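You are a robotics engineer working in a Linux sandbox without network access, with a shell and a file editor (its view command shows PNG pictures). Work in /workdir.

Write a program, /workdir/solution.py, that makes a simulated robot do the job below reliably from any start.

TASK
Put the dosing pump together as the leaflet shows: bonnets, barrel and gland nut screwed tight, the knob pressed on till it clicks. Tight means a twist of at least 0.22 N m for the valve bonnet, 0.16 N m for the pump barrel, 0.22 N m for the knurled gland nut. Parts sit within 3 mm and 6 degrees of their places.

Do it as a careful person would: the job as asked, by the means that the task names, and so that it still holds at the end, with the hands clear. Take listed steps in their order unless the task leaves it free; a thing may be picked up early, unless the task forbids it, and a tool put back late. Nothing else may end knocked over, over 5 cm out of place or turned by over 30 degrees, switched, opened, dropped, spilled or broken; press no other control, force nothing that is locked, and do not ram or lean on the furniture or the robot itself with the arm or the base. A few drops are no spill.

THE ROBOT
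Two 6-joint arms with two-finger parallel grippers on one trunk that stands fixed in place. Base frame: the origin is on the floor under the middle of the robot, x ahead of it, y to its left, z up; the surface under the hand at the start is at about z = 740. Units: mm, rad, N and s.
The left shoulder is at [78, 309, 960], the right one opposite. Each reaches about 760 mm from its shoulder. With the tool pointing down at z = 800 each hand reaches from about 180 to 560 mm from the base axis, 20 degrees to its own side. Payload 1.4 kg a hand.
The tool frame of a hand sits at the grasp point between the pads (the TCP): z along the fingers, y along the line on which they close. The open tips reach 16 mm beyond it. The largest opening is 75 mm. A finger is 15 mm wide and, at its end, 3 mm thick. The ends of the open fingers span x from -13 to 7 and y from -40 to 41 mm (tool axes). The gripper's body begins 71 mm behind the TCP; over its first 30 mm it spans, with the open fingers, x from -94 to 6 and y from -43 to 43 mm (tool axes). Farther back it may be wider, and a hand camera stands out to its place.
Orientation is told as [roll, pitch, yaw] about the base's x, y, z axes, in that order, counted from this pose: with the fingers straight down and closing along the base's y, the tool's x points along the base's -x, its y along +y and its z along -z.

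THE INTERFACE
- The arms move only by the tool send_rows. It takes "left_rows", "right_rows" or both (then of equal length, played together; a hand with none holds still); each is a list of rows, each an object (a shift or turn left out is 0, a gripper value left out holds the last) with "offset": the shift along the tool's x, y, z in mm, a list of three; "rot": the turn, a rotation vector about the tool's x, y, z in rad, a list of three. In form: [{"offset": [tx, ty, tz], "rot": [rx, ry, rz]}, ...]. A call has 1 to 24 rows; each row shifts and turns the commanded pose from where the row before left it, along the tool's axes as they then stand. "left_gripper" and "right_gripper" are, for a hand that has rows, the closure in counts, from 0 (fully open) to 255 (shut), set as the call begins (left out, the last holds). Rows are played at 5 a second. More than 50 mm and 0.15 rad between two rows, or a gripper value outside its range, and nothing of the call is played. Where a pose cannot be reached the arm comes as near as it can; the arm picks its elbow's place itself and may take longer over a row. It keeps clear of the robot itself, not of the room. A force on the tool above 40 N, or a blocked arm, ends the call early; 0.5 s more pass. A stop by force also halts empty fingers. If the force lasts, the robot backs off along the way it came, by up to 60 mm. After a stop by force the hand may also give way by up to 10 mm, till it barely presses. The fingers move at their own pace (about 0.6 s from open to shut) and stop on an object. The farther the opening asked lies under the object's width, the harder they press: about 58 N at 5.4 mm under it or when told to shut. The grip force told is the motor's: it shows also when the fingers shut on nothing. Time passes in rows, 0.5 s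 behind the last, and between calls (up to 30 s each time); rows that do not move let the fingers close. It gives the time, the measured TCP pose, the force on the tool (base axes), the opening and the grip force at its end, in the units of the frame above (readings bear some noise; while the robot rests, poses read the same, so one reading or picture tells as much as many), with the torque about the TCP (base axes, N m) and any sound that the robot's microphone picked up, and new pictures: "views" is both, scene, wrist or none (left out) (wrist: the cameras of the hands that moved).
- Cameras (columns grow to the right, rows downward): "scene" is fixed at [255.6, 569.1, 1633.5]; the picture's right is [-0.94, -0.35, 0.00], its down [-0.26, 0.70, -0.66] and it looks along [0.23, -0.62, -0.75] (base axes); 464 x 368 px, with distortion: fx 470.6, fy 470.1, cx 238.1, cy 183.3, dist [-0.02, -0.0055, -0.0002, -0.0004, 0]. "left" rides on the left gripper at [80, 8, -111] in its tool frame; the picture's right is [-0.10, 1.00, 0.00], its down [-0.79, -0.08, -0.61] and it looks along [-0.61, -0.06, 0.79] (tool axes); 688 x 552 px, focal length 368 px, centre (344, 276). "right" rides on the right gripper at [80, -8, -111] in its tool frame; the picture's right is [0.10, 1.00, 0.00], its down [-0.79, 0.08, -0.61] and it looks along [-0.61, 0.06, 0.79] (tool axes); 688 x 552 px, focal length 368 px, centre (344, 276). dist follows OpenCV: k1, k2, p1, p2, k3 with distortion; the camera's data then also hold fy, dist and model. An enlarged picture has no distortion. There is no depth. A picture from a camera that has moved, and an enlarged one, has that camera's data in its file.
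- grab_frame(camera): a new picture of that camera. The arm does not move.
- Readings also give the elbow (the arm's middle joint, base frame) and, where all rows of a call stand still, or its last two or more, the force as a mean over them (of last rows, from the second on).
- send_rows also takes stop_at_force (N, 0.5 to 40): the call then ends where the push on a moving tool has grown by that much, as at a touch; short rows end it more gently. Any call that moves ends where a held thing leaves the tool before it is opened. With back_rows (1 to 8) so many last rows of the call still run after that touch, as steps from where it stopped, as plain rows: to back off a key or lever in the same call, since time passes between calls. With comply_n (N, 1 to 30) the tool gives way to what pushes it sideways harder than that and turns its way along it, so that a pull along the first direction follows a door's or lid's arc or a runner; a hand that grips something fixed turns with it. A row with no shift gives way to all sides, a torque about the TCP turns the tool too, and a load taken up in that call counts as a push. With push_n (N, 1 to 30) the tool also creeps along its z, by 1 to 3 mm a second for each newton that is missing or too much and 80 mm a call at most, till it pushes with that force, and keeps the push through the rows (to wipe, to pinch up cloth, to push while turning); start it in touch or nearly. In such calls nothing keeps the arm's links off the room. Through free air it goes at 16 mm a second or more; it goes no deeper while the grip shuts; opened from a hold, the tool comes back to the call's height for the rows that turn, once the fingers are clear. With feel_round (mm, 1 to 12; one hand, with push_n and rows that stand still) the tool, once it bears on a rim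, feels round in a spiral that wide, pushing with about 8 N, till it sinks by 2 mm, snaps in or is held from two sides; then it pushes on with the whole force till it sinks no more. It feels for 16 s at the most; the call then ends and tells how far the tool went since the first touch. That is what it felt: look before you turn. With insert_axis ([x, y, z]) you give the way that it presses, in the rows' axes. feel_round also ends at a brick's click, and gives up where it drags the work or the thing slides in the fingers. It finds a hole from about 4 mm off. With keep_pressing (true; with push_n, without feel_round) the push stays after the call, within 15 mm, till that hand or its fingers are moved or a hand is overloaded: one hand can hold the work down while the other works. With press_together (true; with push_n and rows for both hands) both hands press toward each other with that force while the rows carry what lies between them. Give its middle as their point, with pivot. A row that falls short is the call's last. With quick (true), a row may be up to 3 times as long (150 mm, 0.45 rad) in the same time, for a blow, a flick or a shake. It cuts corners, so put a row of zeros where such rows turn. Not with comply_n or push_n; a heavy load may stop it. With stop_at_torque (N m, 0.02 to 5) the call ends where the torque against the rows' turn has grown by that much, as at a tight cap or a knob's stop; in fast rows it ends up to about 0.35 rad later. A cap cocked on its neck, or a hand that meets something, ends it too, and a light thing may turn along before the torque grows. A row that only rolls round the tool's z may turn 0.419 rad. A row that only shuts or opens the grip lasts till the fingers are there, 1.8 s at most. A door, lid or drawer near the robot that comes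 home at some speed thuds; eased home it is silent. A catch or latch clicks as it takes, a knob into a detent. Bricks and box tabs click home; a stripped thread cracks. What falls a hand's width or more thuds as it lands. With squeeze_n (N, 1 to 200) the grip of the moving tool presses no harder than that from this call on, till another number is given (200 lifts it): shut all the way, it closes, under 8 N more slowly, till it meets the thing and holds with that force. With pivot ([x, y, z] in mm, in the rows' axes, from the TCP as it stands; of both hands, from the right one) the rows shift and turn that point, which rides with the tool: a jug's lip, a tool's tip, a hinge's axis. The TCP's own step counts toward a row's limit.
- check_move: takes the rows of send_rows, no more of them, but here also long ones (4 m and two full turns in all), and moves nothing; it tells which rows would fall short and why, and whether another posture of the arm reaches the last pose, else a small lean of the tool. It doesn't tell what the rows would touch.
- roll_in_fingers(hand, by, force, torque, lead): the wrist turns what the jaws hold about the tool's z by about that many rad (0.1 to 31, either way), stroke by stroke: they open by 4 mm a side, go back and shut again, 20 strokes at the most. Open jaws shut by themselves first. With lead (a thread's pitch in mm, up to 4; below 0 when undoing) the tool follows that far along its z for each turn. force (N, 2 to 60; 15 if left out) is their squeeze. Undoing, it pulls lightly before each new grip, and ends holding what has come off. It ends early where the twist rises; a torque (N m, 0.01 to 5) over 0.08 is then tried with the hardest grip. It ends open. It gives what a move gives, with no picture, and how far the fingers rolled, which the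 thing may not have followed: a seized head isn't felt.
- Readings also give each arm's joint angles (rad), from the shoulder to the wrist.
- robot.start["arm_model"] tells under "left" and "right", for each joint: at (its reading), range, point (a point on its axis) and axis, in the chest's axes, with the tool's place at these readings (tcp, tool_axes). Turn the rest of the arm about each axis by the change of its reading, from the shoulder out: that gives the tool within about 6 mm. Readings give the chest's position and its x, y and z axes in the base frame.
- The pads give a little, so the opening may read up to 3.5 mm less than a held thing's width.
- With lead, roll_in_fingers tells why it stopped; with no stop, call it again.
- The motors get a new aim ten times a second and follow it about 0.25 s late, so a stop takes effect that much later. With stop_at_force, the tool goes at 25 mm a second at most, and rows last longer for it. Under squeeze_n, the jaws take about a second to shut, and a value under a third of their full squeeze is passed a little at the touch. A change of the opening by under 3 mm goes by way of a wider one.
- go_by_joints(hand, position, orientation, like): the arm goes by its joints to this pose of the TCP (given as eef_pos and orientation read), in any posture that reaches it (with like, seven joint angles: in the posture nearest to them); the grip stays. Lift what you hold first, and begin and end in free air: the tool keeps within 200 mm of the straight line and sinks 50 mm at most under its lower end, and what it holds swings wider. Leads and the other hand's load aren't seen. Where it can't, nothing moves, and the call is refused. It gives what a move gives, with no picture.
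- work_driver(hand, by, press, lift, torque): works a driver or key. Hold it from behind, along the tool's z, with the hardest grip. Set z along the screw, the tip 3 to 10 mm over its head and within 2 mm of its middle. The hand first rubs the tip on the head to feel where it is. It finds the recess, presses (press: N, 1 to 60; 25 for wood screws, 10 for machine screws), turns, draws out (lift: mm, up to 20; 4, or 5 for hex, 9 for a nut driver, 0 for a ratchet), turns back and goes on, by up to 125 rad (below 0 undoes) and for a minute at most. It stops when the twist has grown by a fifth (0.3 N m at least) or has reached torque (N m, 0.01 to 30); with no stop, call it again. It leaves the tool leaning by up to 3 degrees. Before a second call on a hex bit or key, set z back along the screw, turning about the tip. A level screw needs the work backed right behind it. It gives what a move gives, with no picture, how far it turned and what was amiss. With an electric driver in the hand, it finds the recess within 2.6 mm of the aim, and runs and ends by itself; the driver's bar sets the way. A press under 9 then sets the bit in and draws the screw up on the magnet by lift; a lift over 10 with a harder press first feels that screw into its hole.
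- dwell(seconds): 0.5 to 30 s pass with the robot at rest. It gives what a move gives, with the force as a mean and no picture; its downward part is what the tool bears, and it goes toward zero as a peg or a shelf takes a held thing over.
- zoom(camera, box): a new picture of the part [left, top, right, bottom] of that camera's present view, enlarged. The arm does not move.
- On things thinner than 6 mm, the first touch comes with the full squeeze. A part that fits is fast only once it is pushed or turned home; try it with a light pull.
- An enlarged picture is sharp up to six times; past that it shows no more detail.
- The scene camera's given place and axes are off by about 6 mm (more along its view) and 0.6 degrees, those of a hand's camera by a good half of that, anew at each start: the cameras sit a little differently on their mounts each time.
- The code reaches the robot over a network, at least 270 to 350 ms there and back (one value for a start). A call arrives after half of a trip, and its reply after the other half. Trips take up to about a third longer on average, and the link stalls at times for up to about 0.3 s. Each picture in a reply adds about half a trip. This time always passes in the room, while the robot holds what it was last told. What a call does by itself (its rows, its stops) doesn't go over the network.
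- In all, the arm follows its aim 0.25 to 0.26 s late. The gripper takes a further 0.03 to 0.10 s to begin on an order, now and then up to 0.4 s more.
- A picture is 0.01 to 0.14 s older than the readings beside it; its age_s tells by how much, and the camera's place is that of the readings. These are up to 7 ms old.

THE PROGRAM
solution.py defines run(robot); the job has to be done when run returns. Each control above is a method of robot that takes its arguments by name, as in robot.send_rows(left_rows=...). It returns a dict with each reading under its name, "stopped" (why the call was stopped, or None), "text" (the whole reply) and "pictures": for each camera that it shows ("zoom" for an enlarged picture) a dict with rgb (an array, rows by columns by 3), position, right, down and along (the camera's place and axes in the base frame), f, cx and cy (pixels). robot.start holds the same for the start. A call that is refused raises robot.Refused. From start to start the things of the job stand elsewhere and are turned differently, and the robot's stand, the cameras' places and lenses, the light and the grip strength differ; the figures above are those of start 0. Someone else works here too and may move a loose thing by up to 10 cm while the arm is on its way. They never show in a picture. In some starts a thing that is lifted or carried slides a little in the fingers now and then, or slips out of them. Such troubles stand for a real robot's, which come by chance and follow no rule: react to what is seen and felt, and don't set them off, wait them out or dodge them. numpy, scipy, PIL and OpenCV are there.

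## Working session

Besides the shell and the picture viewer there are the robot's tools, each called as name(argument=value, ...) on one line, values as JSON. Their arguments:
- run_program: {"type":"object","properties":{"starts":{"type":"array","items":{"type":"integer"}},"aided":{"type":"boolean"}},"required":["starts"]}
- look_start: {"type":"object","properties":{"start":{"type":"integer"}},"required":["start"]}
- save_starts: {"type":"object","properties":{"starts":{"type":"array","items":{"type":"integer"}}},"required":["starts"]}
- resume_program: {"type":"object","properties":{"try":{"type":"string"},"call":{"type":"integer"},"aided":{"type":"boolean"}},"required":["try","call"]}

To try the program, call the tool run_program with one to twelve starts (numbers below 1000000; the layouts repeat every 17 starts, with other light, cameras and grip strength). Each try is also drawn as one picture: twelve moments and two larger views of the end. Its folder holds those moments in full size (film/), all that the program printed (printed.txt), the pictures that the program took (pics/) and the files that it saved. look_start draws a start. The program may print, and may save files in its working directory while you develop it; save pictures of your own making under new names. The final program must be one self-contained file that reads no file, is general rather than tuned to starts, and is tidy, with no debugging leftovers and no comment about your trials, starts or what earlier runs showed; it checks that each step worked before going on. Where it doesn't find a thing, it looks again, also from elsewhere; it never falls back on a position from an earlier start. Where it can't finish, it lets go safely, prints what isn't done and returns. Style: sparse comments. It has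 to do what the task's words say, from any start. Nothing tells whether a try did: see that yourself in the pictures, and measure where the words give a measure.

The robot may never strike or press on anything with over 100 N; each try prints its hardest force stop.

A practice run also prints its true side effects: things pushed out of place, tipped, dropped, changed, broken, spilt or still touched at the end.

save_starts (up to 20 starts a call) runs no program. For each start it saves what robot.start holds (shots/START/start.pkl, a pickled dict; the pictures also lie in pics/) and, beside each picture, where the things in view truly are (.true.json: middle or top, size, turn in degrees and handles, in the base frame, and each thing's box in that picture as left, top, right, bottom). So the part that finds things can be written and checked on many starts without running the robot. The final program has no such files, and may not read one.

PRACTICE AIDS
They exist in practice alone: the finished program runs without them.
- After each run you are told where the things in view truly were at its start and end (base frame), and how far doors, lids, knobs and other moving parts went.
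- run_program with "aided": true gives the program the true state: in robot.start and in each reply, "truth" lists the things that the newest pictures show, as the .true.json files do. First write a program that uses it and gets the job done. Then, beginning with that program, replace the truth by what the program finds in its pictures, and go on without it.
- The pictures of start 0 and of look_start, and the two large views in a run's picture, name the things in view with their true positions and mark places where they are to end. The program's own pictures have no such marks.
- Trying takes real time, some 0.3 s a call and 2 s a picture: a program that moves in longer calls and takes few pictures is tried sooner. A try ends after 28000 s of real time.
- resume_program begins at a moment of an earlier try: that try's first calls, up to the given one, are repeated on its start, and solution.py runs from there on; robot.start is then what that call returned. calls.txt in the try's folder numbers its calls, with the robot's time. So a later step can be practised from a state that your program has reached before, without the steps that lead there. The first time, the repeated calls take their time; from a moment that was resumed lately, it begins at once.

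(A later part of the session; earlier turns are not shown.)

```bash
cd /workdir && cat src/scene.py
```

```text
COUNT = {"nut": 1, "barrel": 1, "bush": 1, "ring": 1, "knob": 1, "piston": 1, "boss": 1, "bonnet": 2, "seat": 2,
         "poppet": 2, "port": 2, "spring": 2}
DECK, SPACING = 779.75, 78.0


def quality(view, sight):
    edges, paint, halo = view.scores(sight.shape, sight.middle[None], sight.axis, 200)[0]
    return sight.score + .3 * edges + .3 * paint - (0 if sight.shape.paint == "grey" else .3 * halo)


class Scene(World):
    def __init__(self):
        super().__init__()
        self.things, self.boxes, self.screws = [], [], []
        self.mat = self.leaflet = self.tray = None

    def of(self, kind):
        return [thing for thing in self.things if thing.kind == kind]

    def loose(self, kind):
        return [thing for thing in self.of(kind) if thing.loose]

    def forget(self, thing):
        self.things.remove(thing)

    def unhidden(self, look, thing, lower=0):
        """A test of which points about the thing's middle, in the camera's axes, have nothing before them."""
        C, middle = look.camera, thing.middle
        start = max(1, -lower)
        way, tests = unit(C[:3, 3] - middle), []
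        for solid in self.things + self.boxes:
            along = (solid.middle - middle) @ way
            if solid is not thing and norm(solid.middle - middle - max(along, 0) * way) < solid.size + thing.size:
                reach = solid.size + thing.size
                tests.append((solid, np.arange(max(start, along - reach), along + reach, 1 + solid.size / 40)[:, None]))

        def clear(P):
            P = (P @ C[:3, :3].T + middle)[..., None, :]
            rays = unit(C[:3, 3] - P)
            return np.all([solid.distance(P + steps * rays).min(-1, initial=1) > .2 for solid, steps in tests], 0)
        return clear

    def locate(self, look, thing, slack):
        """Look for a thing round the place where the picture should show it."""
        C, shape = look.camera, thing.shape
        middle, axis, clear = apply(inv(C), thing.middle), thing.axis @ C[:3, :3], self.unhidden(look, thing)
        if middle[2] < 40 or not look.view.shows(look.view.pixel(middle + shape.radius * ROSE)).any():
            return None
        if thing.kind == "spring":
            if look.view.f / middle[2] < 2:
                return None
            return fit_coil(look.view, middle, axis, slack, lambda P: clear(P - middle))
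        if slack > 2:
            coarse = look.view.reduced(middle[2], 1)
            grid = np.linspace(-slack, slack, int(min(slack, 25)) * 2 + 1)
            places = middle + np.stack(np.meshgrid(grid, grid, 0), -1).reshape(-1, 3)
            middle = places[merit(shape, coarse.scores(shape, places, axis, 90)).argmax()]
        sight = look.view.reduced(middle[2], 2).refine(shape, middle, axis, 2, clear=clear)
        return look.view.reduced(middle[2], 5).refine(shape, sight.middle, axis, .4, clear=clear)

    def discover(self, look, view, shape, floor, axes, count, trust):
        """Sights of parts that rest on a floor with one of these axes; `trust` is how much size and tilt may be off."""
        C, guesses = look.camera, []
        up, view = C[2, :3], view.reduced(C[2, 3] - floor - shape.height / 2, 1.2)

        def region(P):
            P = apply(C, P)
            borne = np.any([box.distance(P * [1, 1, 0] + (floor - 25) * UP) < 8 for box in self.boxes], 0)
            return self.in_workspace(P) & (floor == floor_of(shape.kind) or borne)

        for axis in axes:
            drop, axis = C[2, 3] - floor - shape.rest(np.arccos(axis[2])), axis @ C[:3, :3]
            guesses += [(value, middle, axis, drop) for value, middle in candidates(view, shape, up, drop, axis, count, region)]
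        for _, middle, axis, drop in sorted(guesses, key=lambda guess: -guess[0])[:count + len(axes) // 3]:
            sight = view.refine(shape, middle, axis, 3, tilt=trust / 2 if len(axes) == 1 else .15, depth=trust / 2)
            off = np.hypot(-sight.middle @ up / drop - 1, norm(sight.axis - axis) / 2 * (len(axes) == 1)) / trust
            yield sight._replace(score=quality(view, sight) - .04 * off ** 2)

    def settle(self, look, sight):
        """Add a part in whatever pose it has, resting on what is under it."""
        C, shape = look.camera, sight.shape
        middle, axis = apply(C, sight.middle), C[:3, :3] @ sight.axis
        if shape.kind in ("spring", "ring") and axis[2] < 0:
            axis = -axis
        axis = UP if axis[2] > .97 else axis
        places = middle + np.arange(-25, 25, .5)[:, None] * unit(middle - C[:3, 3])
        points = places[:, None] + part_points(shape, np.zeros(3), axis)
        gaps = np.min([points[..., 2] - TABLE] + [solid.distance(points) for solid in self.boxes + self.things], 0).min(1)
        middle = places[(np.abs(gaps) + .15 * norm(places - middle, axis=1)).argmin()]
        floors = [z for z in (TABLE, TABLE + 3, TABLE + 8, TABLE + 18, DECK) if abs(z + shape.height / 2 - middle[2]) < 1.5]
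        thing = self.thing(shape, middle, axis, floors[0] if axis is UP and floors else None, 1.5)
        self.things.append(thing)
        self.see(look, thing, sight)
        self.solve()
        return thing

    def in_workspace(self, P, margin=40):
        inside = (P[..., 0] > 155) & (P[..., 0] < 900) & (np.abs(P[..., 1]) < 900)
        if self.mat is not None and P.size:
            inside &= sample(self.mat, Plan.cell(P)) < margin
        if self.leaflet is None:
            return inside
        x, y, _ = np.moveaxis(apply(inv(self.leaflet), P), -1, 0)
        return inside & ((x < -10) | (np.abs(y) > 215))

    def match(self, look, sights):
        """The largest set of pairs of a known thing and a sight that one error of the camera explains."""
        pairs = [(thing, sight) for sight in sights for thing in self.of(sight.shape.kind)]
        if not pairs:
            return []
        r, J, A = self.residuals(look, pairs)
        S = J @ self.covariance @ J.T + A @ A.T + 2 * block_diag(*[sight.covariance for _, sight in pairs])

        def cost(chosen):
            i = (6 * np.array(chosen)[:, None] + np.arange(6)).ravel()
            return r[i] @ np.linalg.solve(S[np.ix_(i, i)], r[i])

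        best, most = [], 0
        for first in range(len(pairs)):
            chosen = [first]
            while True:
                free = [k for k, (thing, sight) in enumerate(pairs)
                        if all(thing is not pairs[j][0] and sight is not pairs[j][1] for j in chosen)]
                least, k = min([(cost(chosen + [k]), k) for k in free], default=(np.inf, 0))
                if least > cost(chosen) + 25:
                    break
                chosen.append(k)
            value = 30 * len(chosen) - cost(chosen) + .3 * cost([first])
            if value > most:
                best, most = chosen, value
        return [pairs[k] for k in best]

    def sights_in(self, look, trust):
        found = [sight for kind in COUNT if kind != "spring"
                 for sight in self.discover(look, look.view, SHAPES[kind], floor_of(kind), [UP], COUNT[kind] + 2, trust)]
        sights = []
        for sight in sorted(found, key=lambda s: -s.score - .15 * (s.shape.kind == "piston")):
            if sight.score > .82 and all(norm(np.cross(unit(sight.middle), s.middle)) > .8 * s.shape.radius for s in sights):
                sights.append(sight)
        return sights

    def take_in(self, look, sights):
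        """Match what a wide picture shows with the things known so far; the rest is new."""
        pairs = self.match(look, sights)
        for sight in sights:
            if all(sight is not other for _, other in pairs):
                self.things.append(self.thing(sight.shape, apply(look.camera, sight.middle), UP, floor_of(sight.shape.kind)))
                pairs.append((self.things[-1], sight))
        for thing, sight in pairs:
            self.see(look, thing, sight)
            thing.evidence += sight.score - .8
        self.solve()

    def make_sense(self, looks):
        """Find the things twice: the first round also corrects the cameras' places, the second relies on them."""
        for trust in (.08, .03):
            todo = [(look, self.sights_in(look, trust)) for look in looks]
            for look in looks:
                look.sights = []
            self.things, self.looks = [], []
            self.solve(1)
            while todo:
                k = np.argmax([100 * len(self.match(look, sights)) + len(sights) for look, sights in todo])
                self.take_in(*todo.pop(k))
            self.find_furniture(looks)
        self.choose()
        for look in looks:
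            look.sights = [(thing, sight) for thing, sight in look.sights if thing in self.things]
        self.looks = [look for look in looks if look.sights]
        for look in looks:
            self.track(look)
        self.find_furniture(looks)

    def choose(self):
        """Keep the best of each kind, and the three ports that lie in a row."""
        found, self.things = self.things, []
        bosses, ports = ([thing for thing in found if thing.kind == kind] for kind in ("boss", "port"))
        rows = [(b.middle[:2], p.middle[:2]) for b in bosses for p in ports]
        rows += [((p.middle[:2] + q.middle[:2]) / 2, p.middle[:2]) for p in ports for q in ports]
        rows = [(b, p, 2 * b - p) for b, p in rows if abs(norm(p - b) - SPACING) < 5]
        if rows:
            row = max(rows, key=lambda row: sum(t.evidence for t in bosses + ports for p in row if norm(t.middle[:2] - p) < 7))
            for kind, p in zip(("boss", "port", "port"), row):
                self.things.append(self.thing(SHAPES[kind], np.r_[p, DECK + SHAPES[kind].height / 2], UP, DECK, 3))
        for thing in sorted(found, key=lambda t: -t.evidence):
            apart = all(norm((thing.middle - t.middle)[:2]) > .8 * (thing.shape.radius + t.shape.radius) for t in self.things)
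            if thing.floor == TABLE and apart and len(self.of(thing.kind)) < COUNT[thing.kind] and self.in_workspace(thing.middle):
                self.things.append(thing)

    def track(self, look):
        """Correct the places of the camera and of the known things by a picture."""
        for thing in sorted(self.things, key=lambda t: -t.size):
            slack = np.clip(3 * self.doubt(look, thing), 5 if thing.loose and thing.kind != "spring" else 1.5, 25)
            sight = None if look.shows(thing) else self.locate(look, thing, slack)
            if sight is None:
                continue
            off = norm(np.cross(unit(sight.middle), apply(inv(look.camera), thing.middle)))
            spare = sight.score - LEAST.get(thing.kind, .5) + .04 - .2 * ramp(off, 1, 7)
            log("      track", thing.kind, sight.score, round(self.mismatch(look, thing, sight)), sight.middle - apply(inv(look.camera), thing.middle))
            if spare > .1 and thing.loose and not look.sights and self.mismatch(look, thing, sight) > 30 and look.spread is Rig.WOBBLE:
                look.spread = 3 * Rig.WOBBLE
            if spare > 0 and self.mismatch(look, thing, sight) < 60:
                self.see(look, thing, sight)
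                if thing.axis is not UP:
                    thing.axis = look.camera[:3, :3] @ sight.axis
        self.solve()

    def in_plain_view(self, look, thing):
        P = apply(inv(look.camera), part_points(thing.shape, thing.middle, thing.axis))
        middle = apply(inv(look.camera), thing.middle)
        return 60 < middle[2] < 400 and np.mean(look.view.shows(look.view.pixel(P)) & self.unhidden(look, thing)(P - middle)) > .9

    def strays(self, look, shape, anyhow):
        """Sights of a part where nothing is known to be, the best first: upright on the table, or lying anyhow."""
        view = View(look.view.rgb, look.view.f, look.view.centre, look.view.free, look.view.table)
        for thing, sight in look.sights:
            view.hide(thing.shape, sight.middle, sight.axis)
        poses = [(TABLE, [UP])]
        if anyhow:
            poses = [(floor, axes) for floor in (TABLE, TABLE + 20, DECK, DECK + 22) for axes in ([UP], shape.fallen())]
        found = [sight for floor, axes in poses for sight in self.discover(look, view, shape, floor, axes, 3, .04)]
        known = [(apply(inv(look.camera), t.middle), t.shape.radius) for t in self.things if t.loose or t.shape is shape]
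        sights = []
        for sight in sorted(found, key=lambda s: -s.score):
            if sight.score > .72 and all(norm(np.cross(unit(sight.middle), middle)) > .8 * radius for middle, radius in known):
                sights.append(sight)
        return sights

    def find_furniture(self, looks):
        """The leaflet, the pump's body and the tray beside it, as obstacles."""
        plan, along = Plan(looks), np.linspace(-195, 195, 27)
        self.leaflet = plan.fit([("white", [(x, y) for x in (4, 14) for y in along]),
                                 ("table", [(x, y) for x in (-4, -14) for y in along]),
                                 ("table", [(0, y) for y in (-240, -220, 220, 240)] * 2)])
        self.mat, self.boxes, self.screws = plan.mat(), [], []
        if self.leaflet is not None:
            self.boxes.append(Box(self.leaflet @ pose(rot(rad([0, 27, 0])), [103, 0, 115]), [40, 210, 152]))
        if self.pump is not None:
            tops = CORNERS * [88, 50, 0]
            trays = [self.pump @ pose(np.eye(3), corner * [270, 19.5, 0]) for corner in CORNERS]
            self.tray = max(trays, key=lambda T: plan.read("black", apply(T, np.r_[tops, .9 * tops, 1.1 * tops])).mean())
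            self.boxes += [Box(self.tray, [107, 65, 3]), Box(self.tray, [88, 50, 18]), Box(self.pump, [130, 46, 8]),
                           Box(self.pump, [104, 30, DECK - TABLE])]
            self.screws = np.r_[apply(self.tray, CORNERS * [98, 57, 0] + 6 * UP), apply(self.pump, CORNERS * [123, 38, 0] + 11 * UP)]

    @property
    def pump(self):
        if len(self.of("port")) == 2 and len(self.of("boss")) == 1:
            a, b = (port.middle for port in self.of("port"))
            return pose(rot(np.arctan2(*(a - b)[1::-1]) * UP), np.r_[(a + b)[:2] / 2, TABLE])

    def glints(self, looks):
        """Places where a spring may be, the likeliest first."""
        places, values = [], []
        for look in looks:
            C, view = look.camera, look.view
            up, drop = C[2, :3], C[2, 3] - TABLE - 12
            for value, middle in candidates(view, SHAPES["spring"], up, drop, up, 14, lambda P: self.in_workspace(apply(C, P))):
                p = apply(C, middle)
                ray = p + np.arange(-10, 150, 3.)[:, None] * unit(C[:3, 3] - p)
                if all(thing.distance(ray).min() > 3 for thing in self.things) and all(norm(ray - s, axis=1).min() > 7 for s in self.screws):
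                    places.append(p)
                    values.append(value * (1 if self.in_workspace(p, 3) and p[0] < 750 else .4))
        places, values = np.reshape(places, (-1, 3)), np.array(values)
        near = norm(places[:, None] - places, axis=-1) < 12
        support = (near @ values ** 2) ** .5
        return [places[near[i]].mean(0) for i in peaks(places, support, 14, 12, 0)]


class Plan:
    """The table from above, in colour classes, as the pictures show it."""
    CORNER, CELL = np.array([60., -960]), 1.5

    def __init__(self, looks):
        cells = np.stack(np.meshgrid(np.arange(680), np.arange(1280), indexing="ij"), -1)
        P = np.float32(np.concatenate([self.CORNER + cells * self.CELL, np.full((680, 1280, 1), TABLE + 1.5)], -1))
        sums, count = dict.fromkeys(("white", "black", "table"), 0), 1e-3
        for look in looks:
            T = np.float32(inv(look.camera))
            Q = P @ T[:3, :3].T + T[:3, 3]
            uv = look.view.pixel(Q)
            weight = look.view.shows(uv) * (Q[..., 2] > 0) * (300 / norm(Q, axis=-1)) ** 4
            count = count + weight
            for name in sums:
                sums[name] = sums[name] + weight * cv2.remap(look.view.maps[name], np.float32(uv), None, cv2.INTER_LINEAR)
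        self.maps = {name: np.float32((total + 3e-4) / count) for name, total in sums.items()}

    @classmethod
    def cell(cls, P):
        return ((P[..., :2] - cls.CORNER) / cls.CELL)[..., ::-1]

    def read(self, name, P):
        return sample(self.maps[name], self.cell(P))

    def mat(self):
        """How far each place is outside the mat that the parts stand on."""
        points = cv2.findNonZero(cv2.erode(np.uint8(self.maps["table"] > .7), np.ones((21, 21))))
        if points is not None:
            off = cv2.fillConvexPoly(np.ones_like(self.maps["table"], np.uint8), cv2.convexHull(points), 0)
            return (cv2.distanceTransform(off, cv2.DIST_L2, 3) - cv2.distanceTransform(1 - off, cv2.DIST_L2, 3)) * self.CELL

    def fit(self, pattern):
        """The pose on the table at which each group of points shows its colour class, if there is one."""
        best, spans, counts = np.array([650., 0, 0]), np.array([300, 600, 1.3]), (41, 61, 27)
        for blur in (5, 2, 1, .5):
            grid = best + np.stack(np.meshgrid(*[np.linspace(-s, s, n) for s, n in zip(spans, counts)]), -1).reshape(-1, 3)
            at, turned, score = np.complex64(grid[:, 0] + 1j * grid[:, 1]), np.complex64(np.exp(1j * grid[:, 2])), 0
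            for name, points in pattern:
                image = cv2.GaussianBlur(self.maps[name], (0, 0), blur)
                for x, y in points:
                    p = (at + turned * complex(x, y) - complex(*self.CORNER)) / self.CELL
                    score = score + sample(image, np.stack([p.imag, p.real], -1))
            best, spans, counts = grid[score.argmax()], 3 * spans / np.subtract(counts, 1), (13, 13, 13)
        if score.max() > .6 * sum(len(points) for _, points in pattern):
            return pose(rot(best[2] * UP), np.r_[best[:2], TABLE])


def level(v):
    return np.r_[v[:2], 0]


def floor_of(kind):
    return DECK if kind in ("port", "boss") else TABLE


ROSE = np.array([[0, 0, 0], [1, 0, 0], [0, 1, 0], [-1, 0, 0], [0, -1, 0]])
CORNERS = np.array([[1, 1, 0], [1, -1, 0], [-1, -1, 0], [-1, 1, 0]])
LEAST = {"spring": .36, "bonnet": .43, "boss": .47, "rod": .45}
```

```bash
cd /workdir && cat src/arm.py src/kin.py
```

```text
# How far each joint trails its command while it moves.
FRICTION = rad([.37, 1.2, .7, .72, .68, .62])
STIFFNESS = np.array([75, 75, 75, 10, 10, 10])
WEIGHT = {"bonnet": 1.75, "barrel": 1.75, "nut": 1.75, "piston": 1.4}
ROW_SHIFT, ROW_TURN = 48, 0.145


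class Trouble(Exception):
    """A step didn't work out."""


class Stopped(Trouble):
    """The robot ended a move early."""


class Misheld(Trouble):
    """The load has to be set down and taken anew."""


class Lost(Trouble):
    """A part isn't where it should be; it was last known at `place`."""

    def __init__(self, kind, place, why):
        super().__init__(f"the {kind} {why}")
        self.kind, self.place = kind, place


def steps_between(A, B, shift, turn):
    angle = rotvec(A[:3, :3].T @ B[:3, :3])
    n = int(np.ceil(max(norm(B[:3, 3] - A[:3, 3]) / shift, norm(angle) / turn, 1e-6)))
    t = np.arange(1, n + 1)[:, None] / n
    return pose(A[:3, :3] @ rot(t * angle), A[:3, 3] + t * (B[:3, 3] - A[:3, 3]))


class Arm:
    def __init__(self, robot, world, hand):
        self.robot, self.world, self.hand = robot, world, hand
        self.rig = Rig(world, robot.start, hand)
        self.chain, self.side = self.rig.chain, 1 if hand == "left" else -1
        self.load, self.tilt, self.clicked, self.barred = None, np.zeros(3), False, []
        self.sense, self.command, self.table = np.zeros(6), None, np.array([80., 108, 139])
        self.note(robot.start)

    def note(self, reply):
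        self.reply, self.q = reply, self.chain.ik(read_pose(reply, self.hand))[0]
        self.width = reply[self.hand + "_gripper_width"]
        self.clicked |= any(line.startswith("heard") and ("snap" in line or "click" in line) for line in reply.get("text", "").split("\n"))

    @property
    def pose(self):
        return self.rig.tool(self.q, self.sense)

    def anchor(self):
        """Rows are steps from the commanded pose; a move by the joints makes that pose known."""
        T = shifted(self.chain.fk(self.q), 2 * UP)
        angles = Rotation.from_matrix(T[:3, :3] @ DOWN).as_euler("xyz")
        self.command = self.chain.fk(self.q)
        with suppress(self.robot.Refused):
            self.note(self.robot.go_by_joints(hand=self.hand, position=T[:3, 3].tolist(), orientation=angles.tolist(),
                                              like=self.reply[self.hand + "_joint angles"]))
            self.command = T

    def send(self, commands=(), still=1, opening=None, **options):
        """Play commanded joint angles, one to a row."""
        if self.command is None and len(commands):
            self.anchor()
        rows = []
        low, high = self.chain.range.T
        for goal in self.chain.fk(np.clip(np.reshape(commands, (-1, 6)), low + .01, high - .01)):
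            for T in steps_between(self.command, goal, ROW_SHIFT, ROW_TURN):
                step = inv(self.command) @ T
                rows.append({"offset": step[:3, 3].tolist(), "rot": rotvec(step[:3, :3]).tolist()})
                self.command = T
        rows += [{}] * still
        if opening is not None:
            options[self.hand + "_gripper"] = int(round(255 * (1 - np.clip(opening / 75, 0, 1))))
        views = options.pop("views", "none")
        for part in np.array_split(np.arange(len(rows)), [*range(len(rows) % 24 or 24, len(rows), 24)]):
            last = part[-1] == len(rows) - 1
            self.note(self.robot.send_rows(**{self.hand + "_rows": [rows[i] for i in part]}, **options,
                                           views=views if last else "none"))
            stopped, short = self.reply["stopped"], "out of reach" in self.reply["text"]
            if stopped or short:
                log("STOP", self.reply["stopped"], [line for line in self.reply["text"].split("\n") if "reach" in line])
                self.command = self.chain.fk(self.q) if "is now the measured one" in self.reply["text"] else None
            if short and len(commands) and not stopped:
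                stopped = "out of reach"
                self.barred.append(self.q)
            if self.load is not None and (self.width < 4 or "left the tool" in str(stopped)):
                load, self.load = self.load, None
                raise Lost(load.shape.kind, apply(self.pose, load.middle), "fell from the fingers")
            if stopped:
                raise Stopped(f"the {self.hand} arm was stopped: {stopped}")

    def lag(self, q):
        """How far the joints trail their commands, from friction and under the load's weight."""
        if self.load is None:
            return self.sense * FRICTION
        return self.sense * FRICTION - WEIGHT.get(self.load.shape.kind, 0) * self.rig.levers(q, self.load.middle) / STIFFNESS

    def lead(self, path, play=rad(.08)):
        """Commands that draw the joints along a path in spite of their lag."""
        commands, before = [], self.q
        for q in path:
            self.sense = np.clip(self.sense + (q - before) / play, -1, 1)
            commands.append(q + self.lag(q))
            before = q
        return np.array(commands)

    def release(self, opening):
        """Relax the joints and open the fingers."""
        self.load = None
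        with suppress(Stopped):
            self.send([self.q], still=1)
        self.send(still=3, opening=opening)

    def push(self, force):
        """Press the load straight down, by commanding the soft joints beyond where they stand."""
        goal = self.q + self.sense * FRICTION + force * self.rig.levers(self.q, self.load.middle) / STIFFNESS
        self.send(np.linspace(self.q + self.lag(self.q) + self.trim, goal, 5)[1:], still=3)

    def paced(self, path, speed, final):
        """A joint path in steps of `speed` mm to a row that shorten to `final` at its end."""
        path = np.vstack([self.q, path])
        T = self.chain.fk(path)
        turns = norm(rotvec(T[:-1, :3, :3].transpose(0, 2, 1) @ T[1:, :3, :3]), axis=1)
        way = np.r_[0, np.cumsum(np.maximum(norm(np.diff(T[:, :3, 3], axis=0), axis=1), 300 * turns) + 1e-6)]
        left, step = [0], final
        while left[-1] < way[-1]:
            left.append(left[-1] + step)
            step = min(speed, 1.6 * step, max(speed / 3, (way[-1] - left[-1]) / 2))
        marks = way[-1] * (1 - np.array(left[-2::-1]) / left[-1])
        return np.stack([np.interp(marks, way, joint) for joint in path.T], 1)

    def follow(self, path, speed=40, final=4, **options):
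        self.send(self.lead(self.paced(path, speed, final)), **options)

    @property
    def trim(self):
        """By how much the joints trail their commands more than was expected."""
        return np.zeros(6) if self.command is None else self.chain.ik(self.command)[0] - self.q - self.lag(self.q)

    @property
    def foot(self):
        return PINCH if self.load is None else self.load.middle - self.load.axis * self.load.shape.height / 2

    def tipped(self, T, tilt):
        R, foot = rot(tilt), apply(T, self.foot)
        return pose(R @ T[:3, :3], foot + R @ (T[:3, 3] - foot))

    def lean_in(self, T):
        """A small tilt that, dying out on the way down from a pose, keeps every joint moving: none then sticks."""
        tilts = np.stack(np.meshgrid(*[rad([-2.5, 0, 2.5])] * 3), -1).reshape(-1, 3)
        end = self.rig.joints(shifted(T, -RUN_UP * UP))[0]
        plain, moves = end - self.rig.joints(T)[0], end - self.rig.joints(self.tipped(T, tilts))[0]
        against = np.abs(plain) * (plain * moves < 0)
        return tilts[((np.abs(moves) / [.4, 1, .8, 1, 1, 1]).min(1) - 3 * against.sum(1)).argmax()]

    def approaches(self, above, afresh=False):
        """Trims for tries at one way down; before each new try the hand rises, so that the joints lag as they did."""
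        trims = []
        for _ in range(5):
            trims.append(self.trim)
            if afresh or len(trims) > 1:
                sense = self.sense
                self.follow(self.line(above), 8, 4, still=0)
                self.sense = sense
            yield np.mean(trims[-3:], 0)

    def carry_on(self, goals, speed, trim=None, **options):
        """Go on through true poses with the trim that the joints need now, or needed on such a way before."""
        trim = self.trim if trim is None else trim
        path = np.vstack([self.line(goal, start) for start, goal in zip([self.pose] + goals, goals)])
        self.send(self.lead(self.paced(path, speed, 1), rad(.3)) + trim, **options)

    def line(self, T, start=None):
        """Joint angles along the straight way to a true pose."""
        return self.rig.joints(steps_between(self.pose if start is None else start, T, 3, .02), self.sense)[0]

    def look(self, box=None):
        """A picture from the hand camera at rest; with a box, an enlarged part of it."""
        if box is None:
            picture = self.robot.grab_frame(camera=self.hand)["pictures"][self.hand]
        else:
            picture = self.robot.zoom(camera=self.hand, box=[int(n) for n in box])["pictures"]["zoom"]
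        return self.develop(picture)

    def develop(self, picture):
        pixels = picture["rgb"][::4, ::4].reshape(-1, 3).astype(float)
        blue = pixels[(pixels[:, 2] > 1.35 * pixels[:, 0]) & (pixels[:, 2] > 60)]
        if len(blue) > .1 * len(pixels):
            self.table = np.median(blue, 0)
        view = View(picture["rgb"], picture["f"], np.array([picture["cx"], picture["cy"]]) - .5,
                    np.ones(picture["rgb"].shape[:2], np.uint8), self.table)
        view.free &= mask_fingers(view, inv(self.rig.mount), self.width, 1.2)
        q = self.chain.ik(camera_pose(picture) @ inv(self.rig.told_mount))[0]
        return Look(self.rig, q, self.sense.copy(), view)

    def glance(self):
        """The picture that came with the last move."""
        return self.develop(self.reply["pictures"][self.hand])

    def close_up(self, points, margin=8):
        """An enlarged picture of these points of the world."""
        lens = self.robot.start["pictures"][self.hand]
        h, w = lens["rgb"].shape[:2]
        P = apply(inv(self.pose @ self.rig.mount), points)
        uv = P[:, :2] / P[:, 2:] * lens["f"] + [lens["cx"], lens["cy"]]
        half = np.ptp(uv, axis=0) / 2 + margin * lens["f"] / P[:, 2].min()
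        half = np.array([w, h]) * np.clip((half / [w, h]).max(), 1 / 12, .5)
        middle = np.clip((uv.min(0) + uv.max(0)) / 2, half, [w, h] - half)
        return self.look(np.round(np.r_[middle - half, middle + half]))

    def find_fingers(self):
        """Place the camera on the hand by what it shows of the open fingers."""
        view = self.close_up(apply(self.pose, finger_edges(self.width)[0]), 14).view
        view.free[2:-2, 2:-2] = 1
        tool, score = fit_fingers(view, inv(self.rig.told_mount), 75)
        if score > .6:
            self.rig.finger_mount = inv(tool)
        return score > .6
from collections import Counter, namedtuple
from contextlib import suppress
from functools import lru_cache, partial
from itertools import chain, islice, product

import numpy as np
import cv2
from scipy.linalg import block_diag
from scipy.spatial.transform import Rotation

DOWN = np.diag([-1.0, 1.0, -1.0])
UP = np.array([0.0, 0.0, 1.0])
JOINTS = [0, 1, 3, 4, 5, 6]
TABLE = 740.0
rad = np.radians
norm = np.linalg.norm


def unit(v):
    return v / norm(v, axis=-1, keepdims=True)


def skew(v):
    return np.cross(np.eye(3), np.asarray(v, float)[..., None, :])


def rot(v):
    K, angle = skew(v), norm(v, axis=-1)[..., None, None]
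    return np.eye(3) + np.sinc(angle / np.pi) * K + .5 * np.sinc(angle / 2 / np.pi) ** 2 * K @ K


def rotvec(R):
    return Rotation.from_matrix(R).as_rotvec()


def pose(R, p):
    T = np.zeros(np.broadcast_shapes(np.shape(R)[:-2], np.shape(p)[:-1]) + (4, 4))
    T[..., :3, :3], T[..., :3, 3], T[..., 3, 3] = R, p, 1
    return T


def shifted(T, by):
    return pose(T[..., :3, :3], T[..., :3, 3] + by)


def twisted(T, twist):
    return pose(rot(twist[..., 3:]) @ T[..., :3, :3], T[..., :3, 3] + twist[..., :3])


def inv(T):
    return pose(T[:3, :3].T, -T[:3, :3].T @ T[:3, 3])


def apply(T, P):
    P = np.asarray(P, float)
    return P @ np.swapaxes(T[..., :3, :3], -1, -2) + (T[..., :3, 3] if P.ndim == 1 else T[..., None, :3, 3])


def attitude(heading, lean):
    """Tool axes with level jaws; the hand camera looks toward the heading, the fingers lean that way."""
    return rot(np.multiply.outer(heading, UP)) @ rot(np.multiply.outer(lean, [0, -1, 0])) @ DOWN


class Chain:
    def __init__(self, model, chest):
        pick = lambda key: np.array(model[key], float)[JOINTS]
        self.at, self.range = pick("at"), pick("range")
        self.point, self.axis = pick("point") + chest, unit(pick("axis"))
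        self.home = pose(nearest_rotation(np.array(model["tool_axes"], float).T), np.array(model["tcp"]) + chest)
        p, a = self.point, self.axis
        self.base = p[0, :2]
        out = np.cross(a[1], UP)
        self.azimuth = np.arctan2(out[1], out[0])
        z = self.home[:3, 2]
        wrist = p[4] + a[4] * ((p[3] - p[4]) @ a[4])
        flat = np.array([[(x - p[0]) @ out, x[2]] for x in (p[1], p[2], p[3], wrist)])
        self.shoulder = flat[0]
        links = np.diff(flat, axis=0)
        self.length = norm(links, axis=1)
        self.wrist = apply(inv(self.home), wrist)
        self.signs = np.array([a[0, 2], 1, 1, 1, np.sign(a[4] @ np.cross(a[1], z)), np.sign(a[5] @ z)])
        self.zero = np.zeros(6)
        self.zero = self.at - self.ik(self.home)[0]

    def fk(self, q, frames=False):
        """The tool's pose for one posture or a stack of them; with frames, also each joint's point and axis."""
        T, points, axes = np.broadcast_to(np.eye(4), q.shape[:-1] + (4, 4)), [], []
        for p, a, d in zip(self.point, self.axis, np.moveaxis(q - self.at, -1, 0)):
            points.append(T[..., :3, :3] @ p + T[..., :3, 3])
            axes.append(T[..., :3, :3] @ a)
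            R = rot(np.multiply.outer(d, a))
            T = T @ pose(R, p - R @ p)
        return (T @ self.home, np.stack(points, -2), np.stack(axes, -2)) if frames else T @ self.home

    def ik(self, T):
        """Joint angles for one pose or a stack of them, and the stretch of the elbow (1 is straight)."""
        R, p = T[..., :3, :3], T[..., :3, 3]
        w = p + R @ self.wrist
        d = w[..., :2] - self.base
        az = np.arctan2(d[..., 1], d[..., 0])
        out = np.stack([np.cos(az), np.sin(az), 0 * az], -1)
        side = np.cross(UP, out)
        z = R[..., 2]
        a4 = np.arctan2((z * out).sum(-1), z[..., 2]) % (2 * np.pi)
        swing = -np.arcsin(np.clip((z * side).sum(-1), -1, 1))
        l2, l3, l4 = self.length
        r = norm(d, axis=-1) - self.shoulder[0] - l4 * np.sin(a4)
        h = w[..., 2] - self.shoulder[1] - l4 * np.cos(a4)
        span = np.hypot(r, h)
        bend = np.arccos(np.clip((span ** 2 - l2 ** 2 - l3 ** 2) / (2 * l2 * l3), -1, 1))
        a2 = np.arctan2(r, h) - np.arctan2(l3 * np.sin(bend), l2 + l3 * np.cos(bend))
        hinge = unit(np.cross(side, z))
        roll = np.arctan2(-(hinge * R[..., 1]).sum(-1), (hinge * R[..., 0]).sum(-1))
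        q = np.stack([az, a2, bend, a4 - a2 - bend, swing, roll], -1) * self.signs + self.zero
        return q, span / (l2 + l3)


def nearest_rotation(M):
    u, _, vt = np.linalg.svd(M)
    return u @ vt


def read_pose(reply, hand):
    return pose(Rotation.from_euler("xyz", reply[hand + "_orientation"]).as_matrix() @ DOWN, reply[hand + "_eef_pos"])


def camera_pose(picture):
    return pose(nearest_rotation(np.array([picture[k] for k in ("right", "down", "along")]).T), picture["position"])
```

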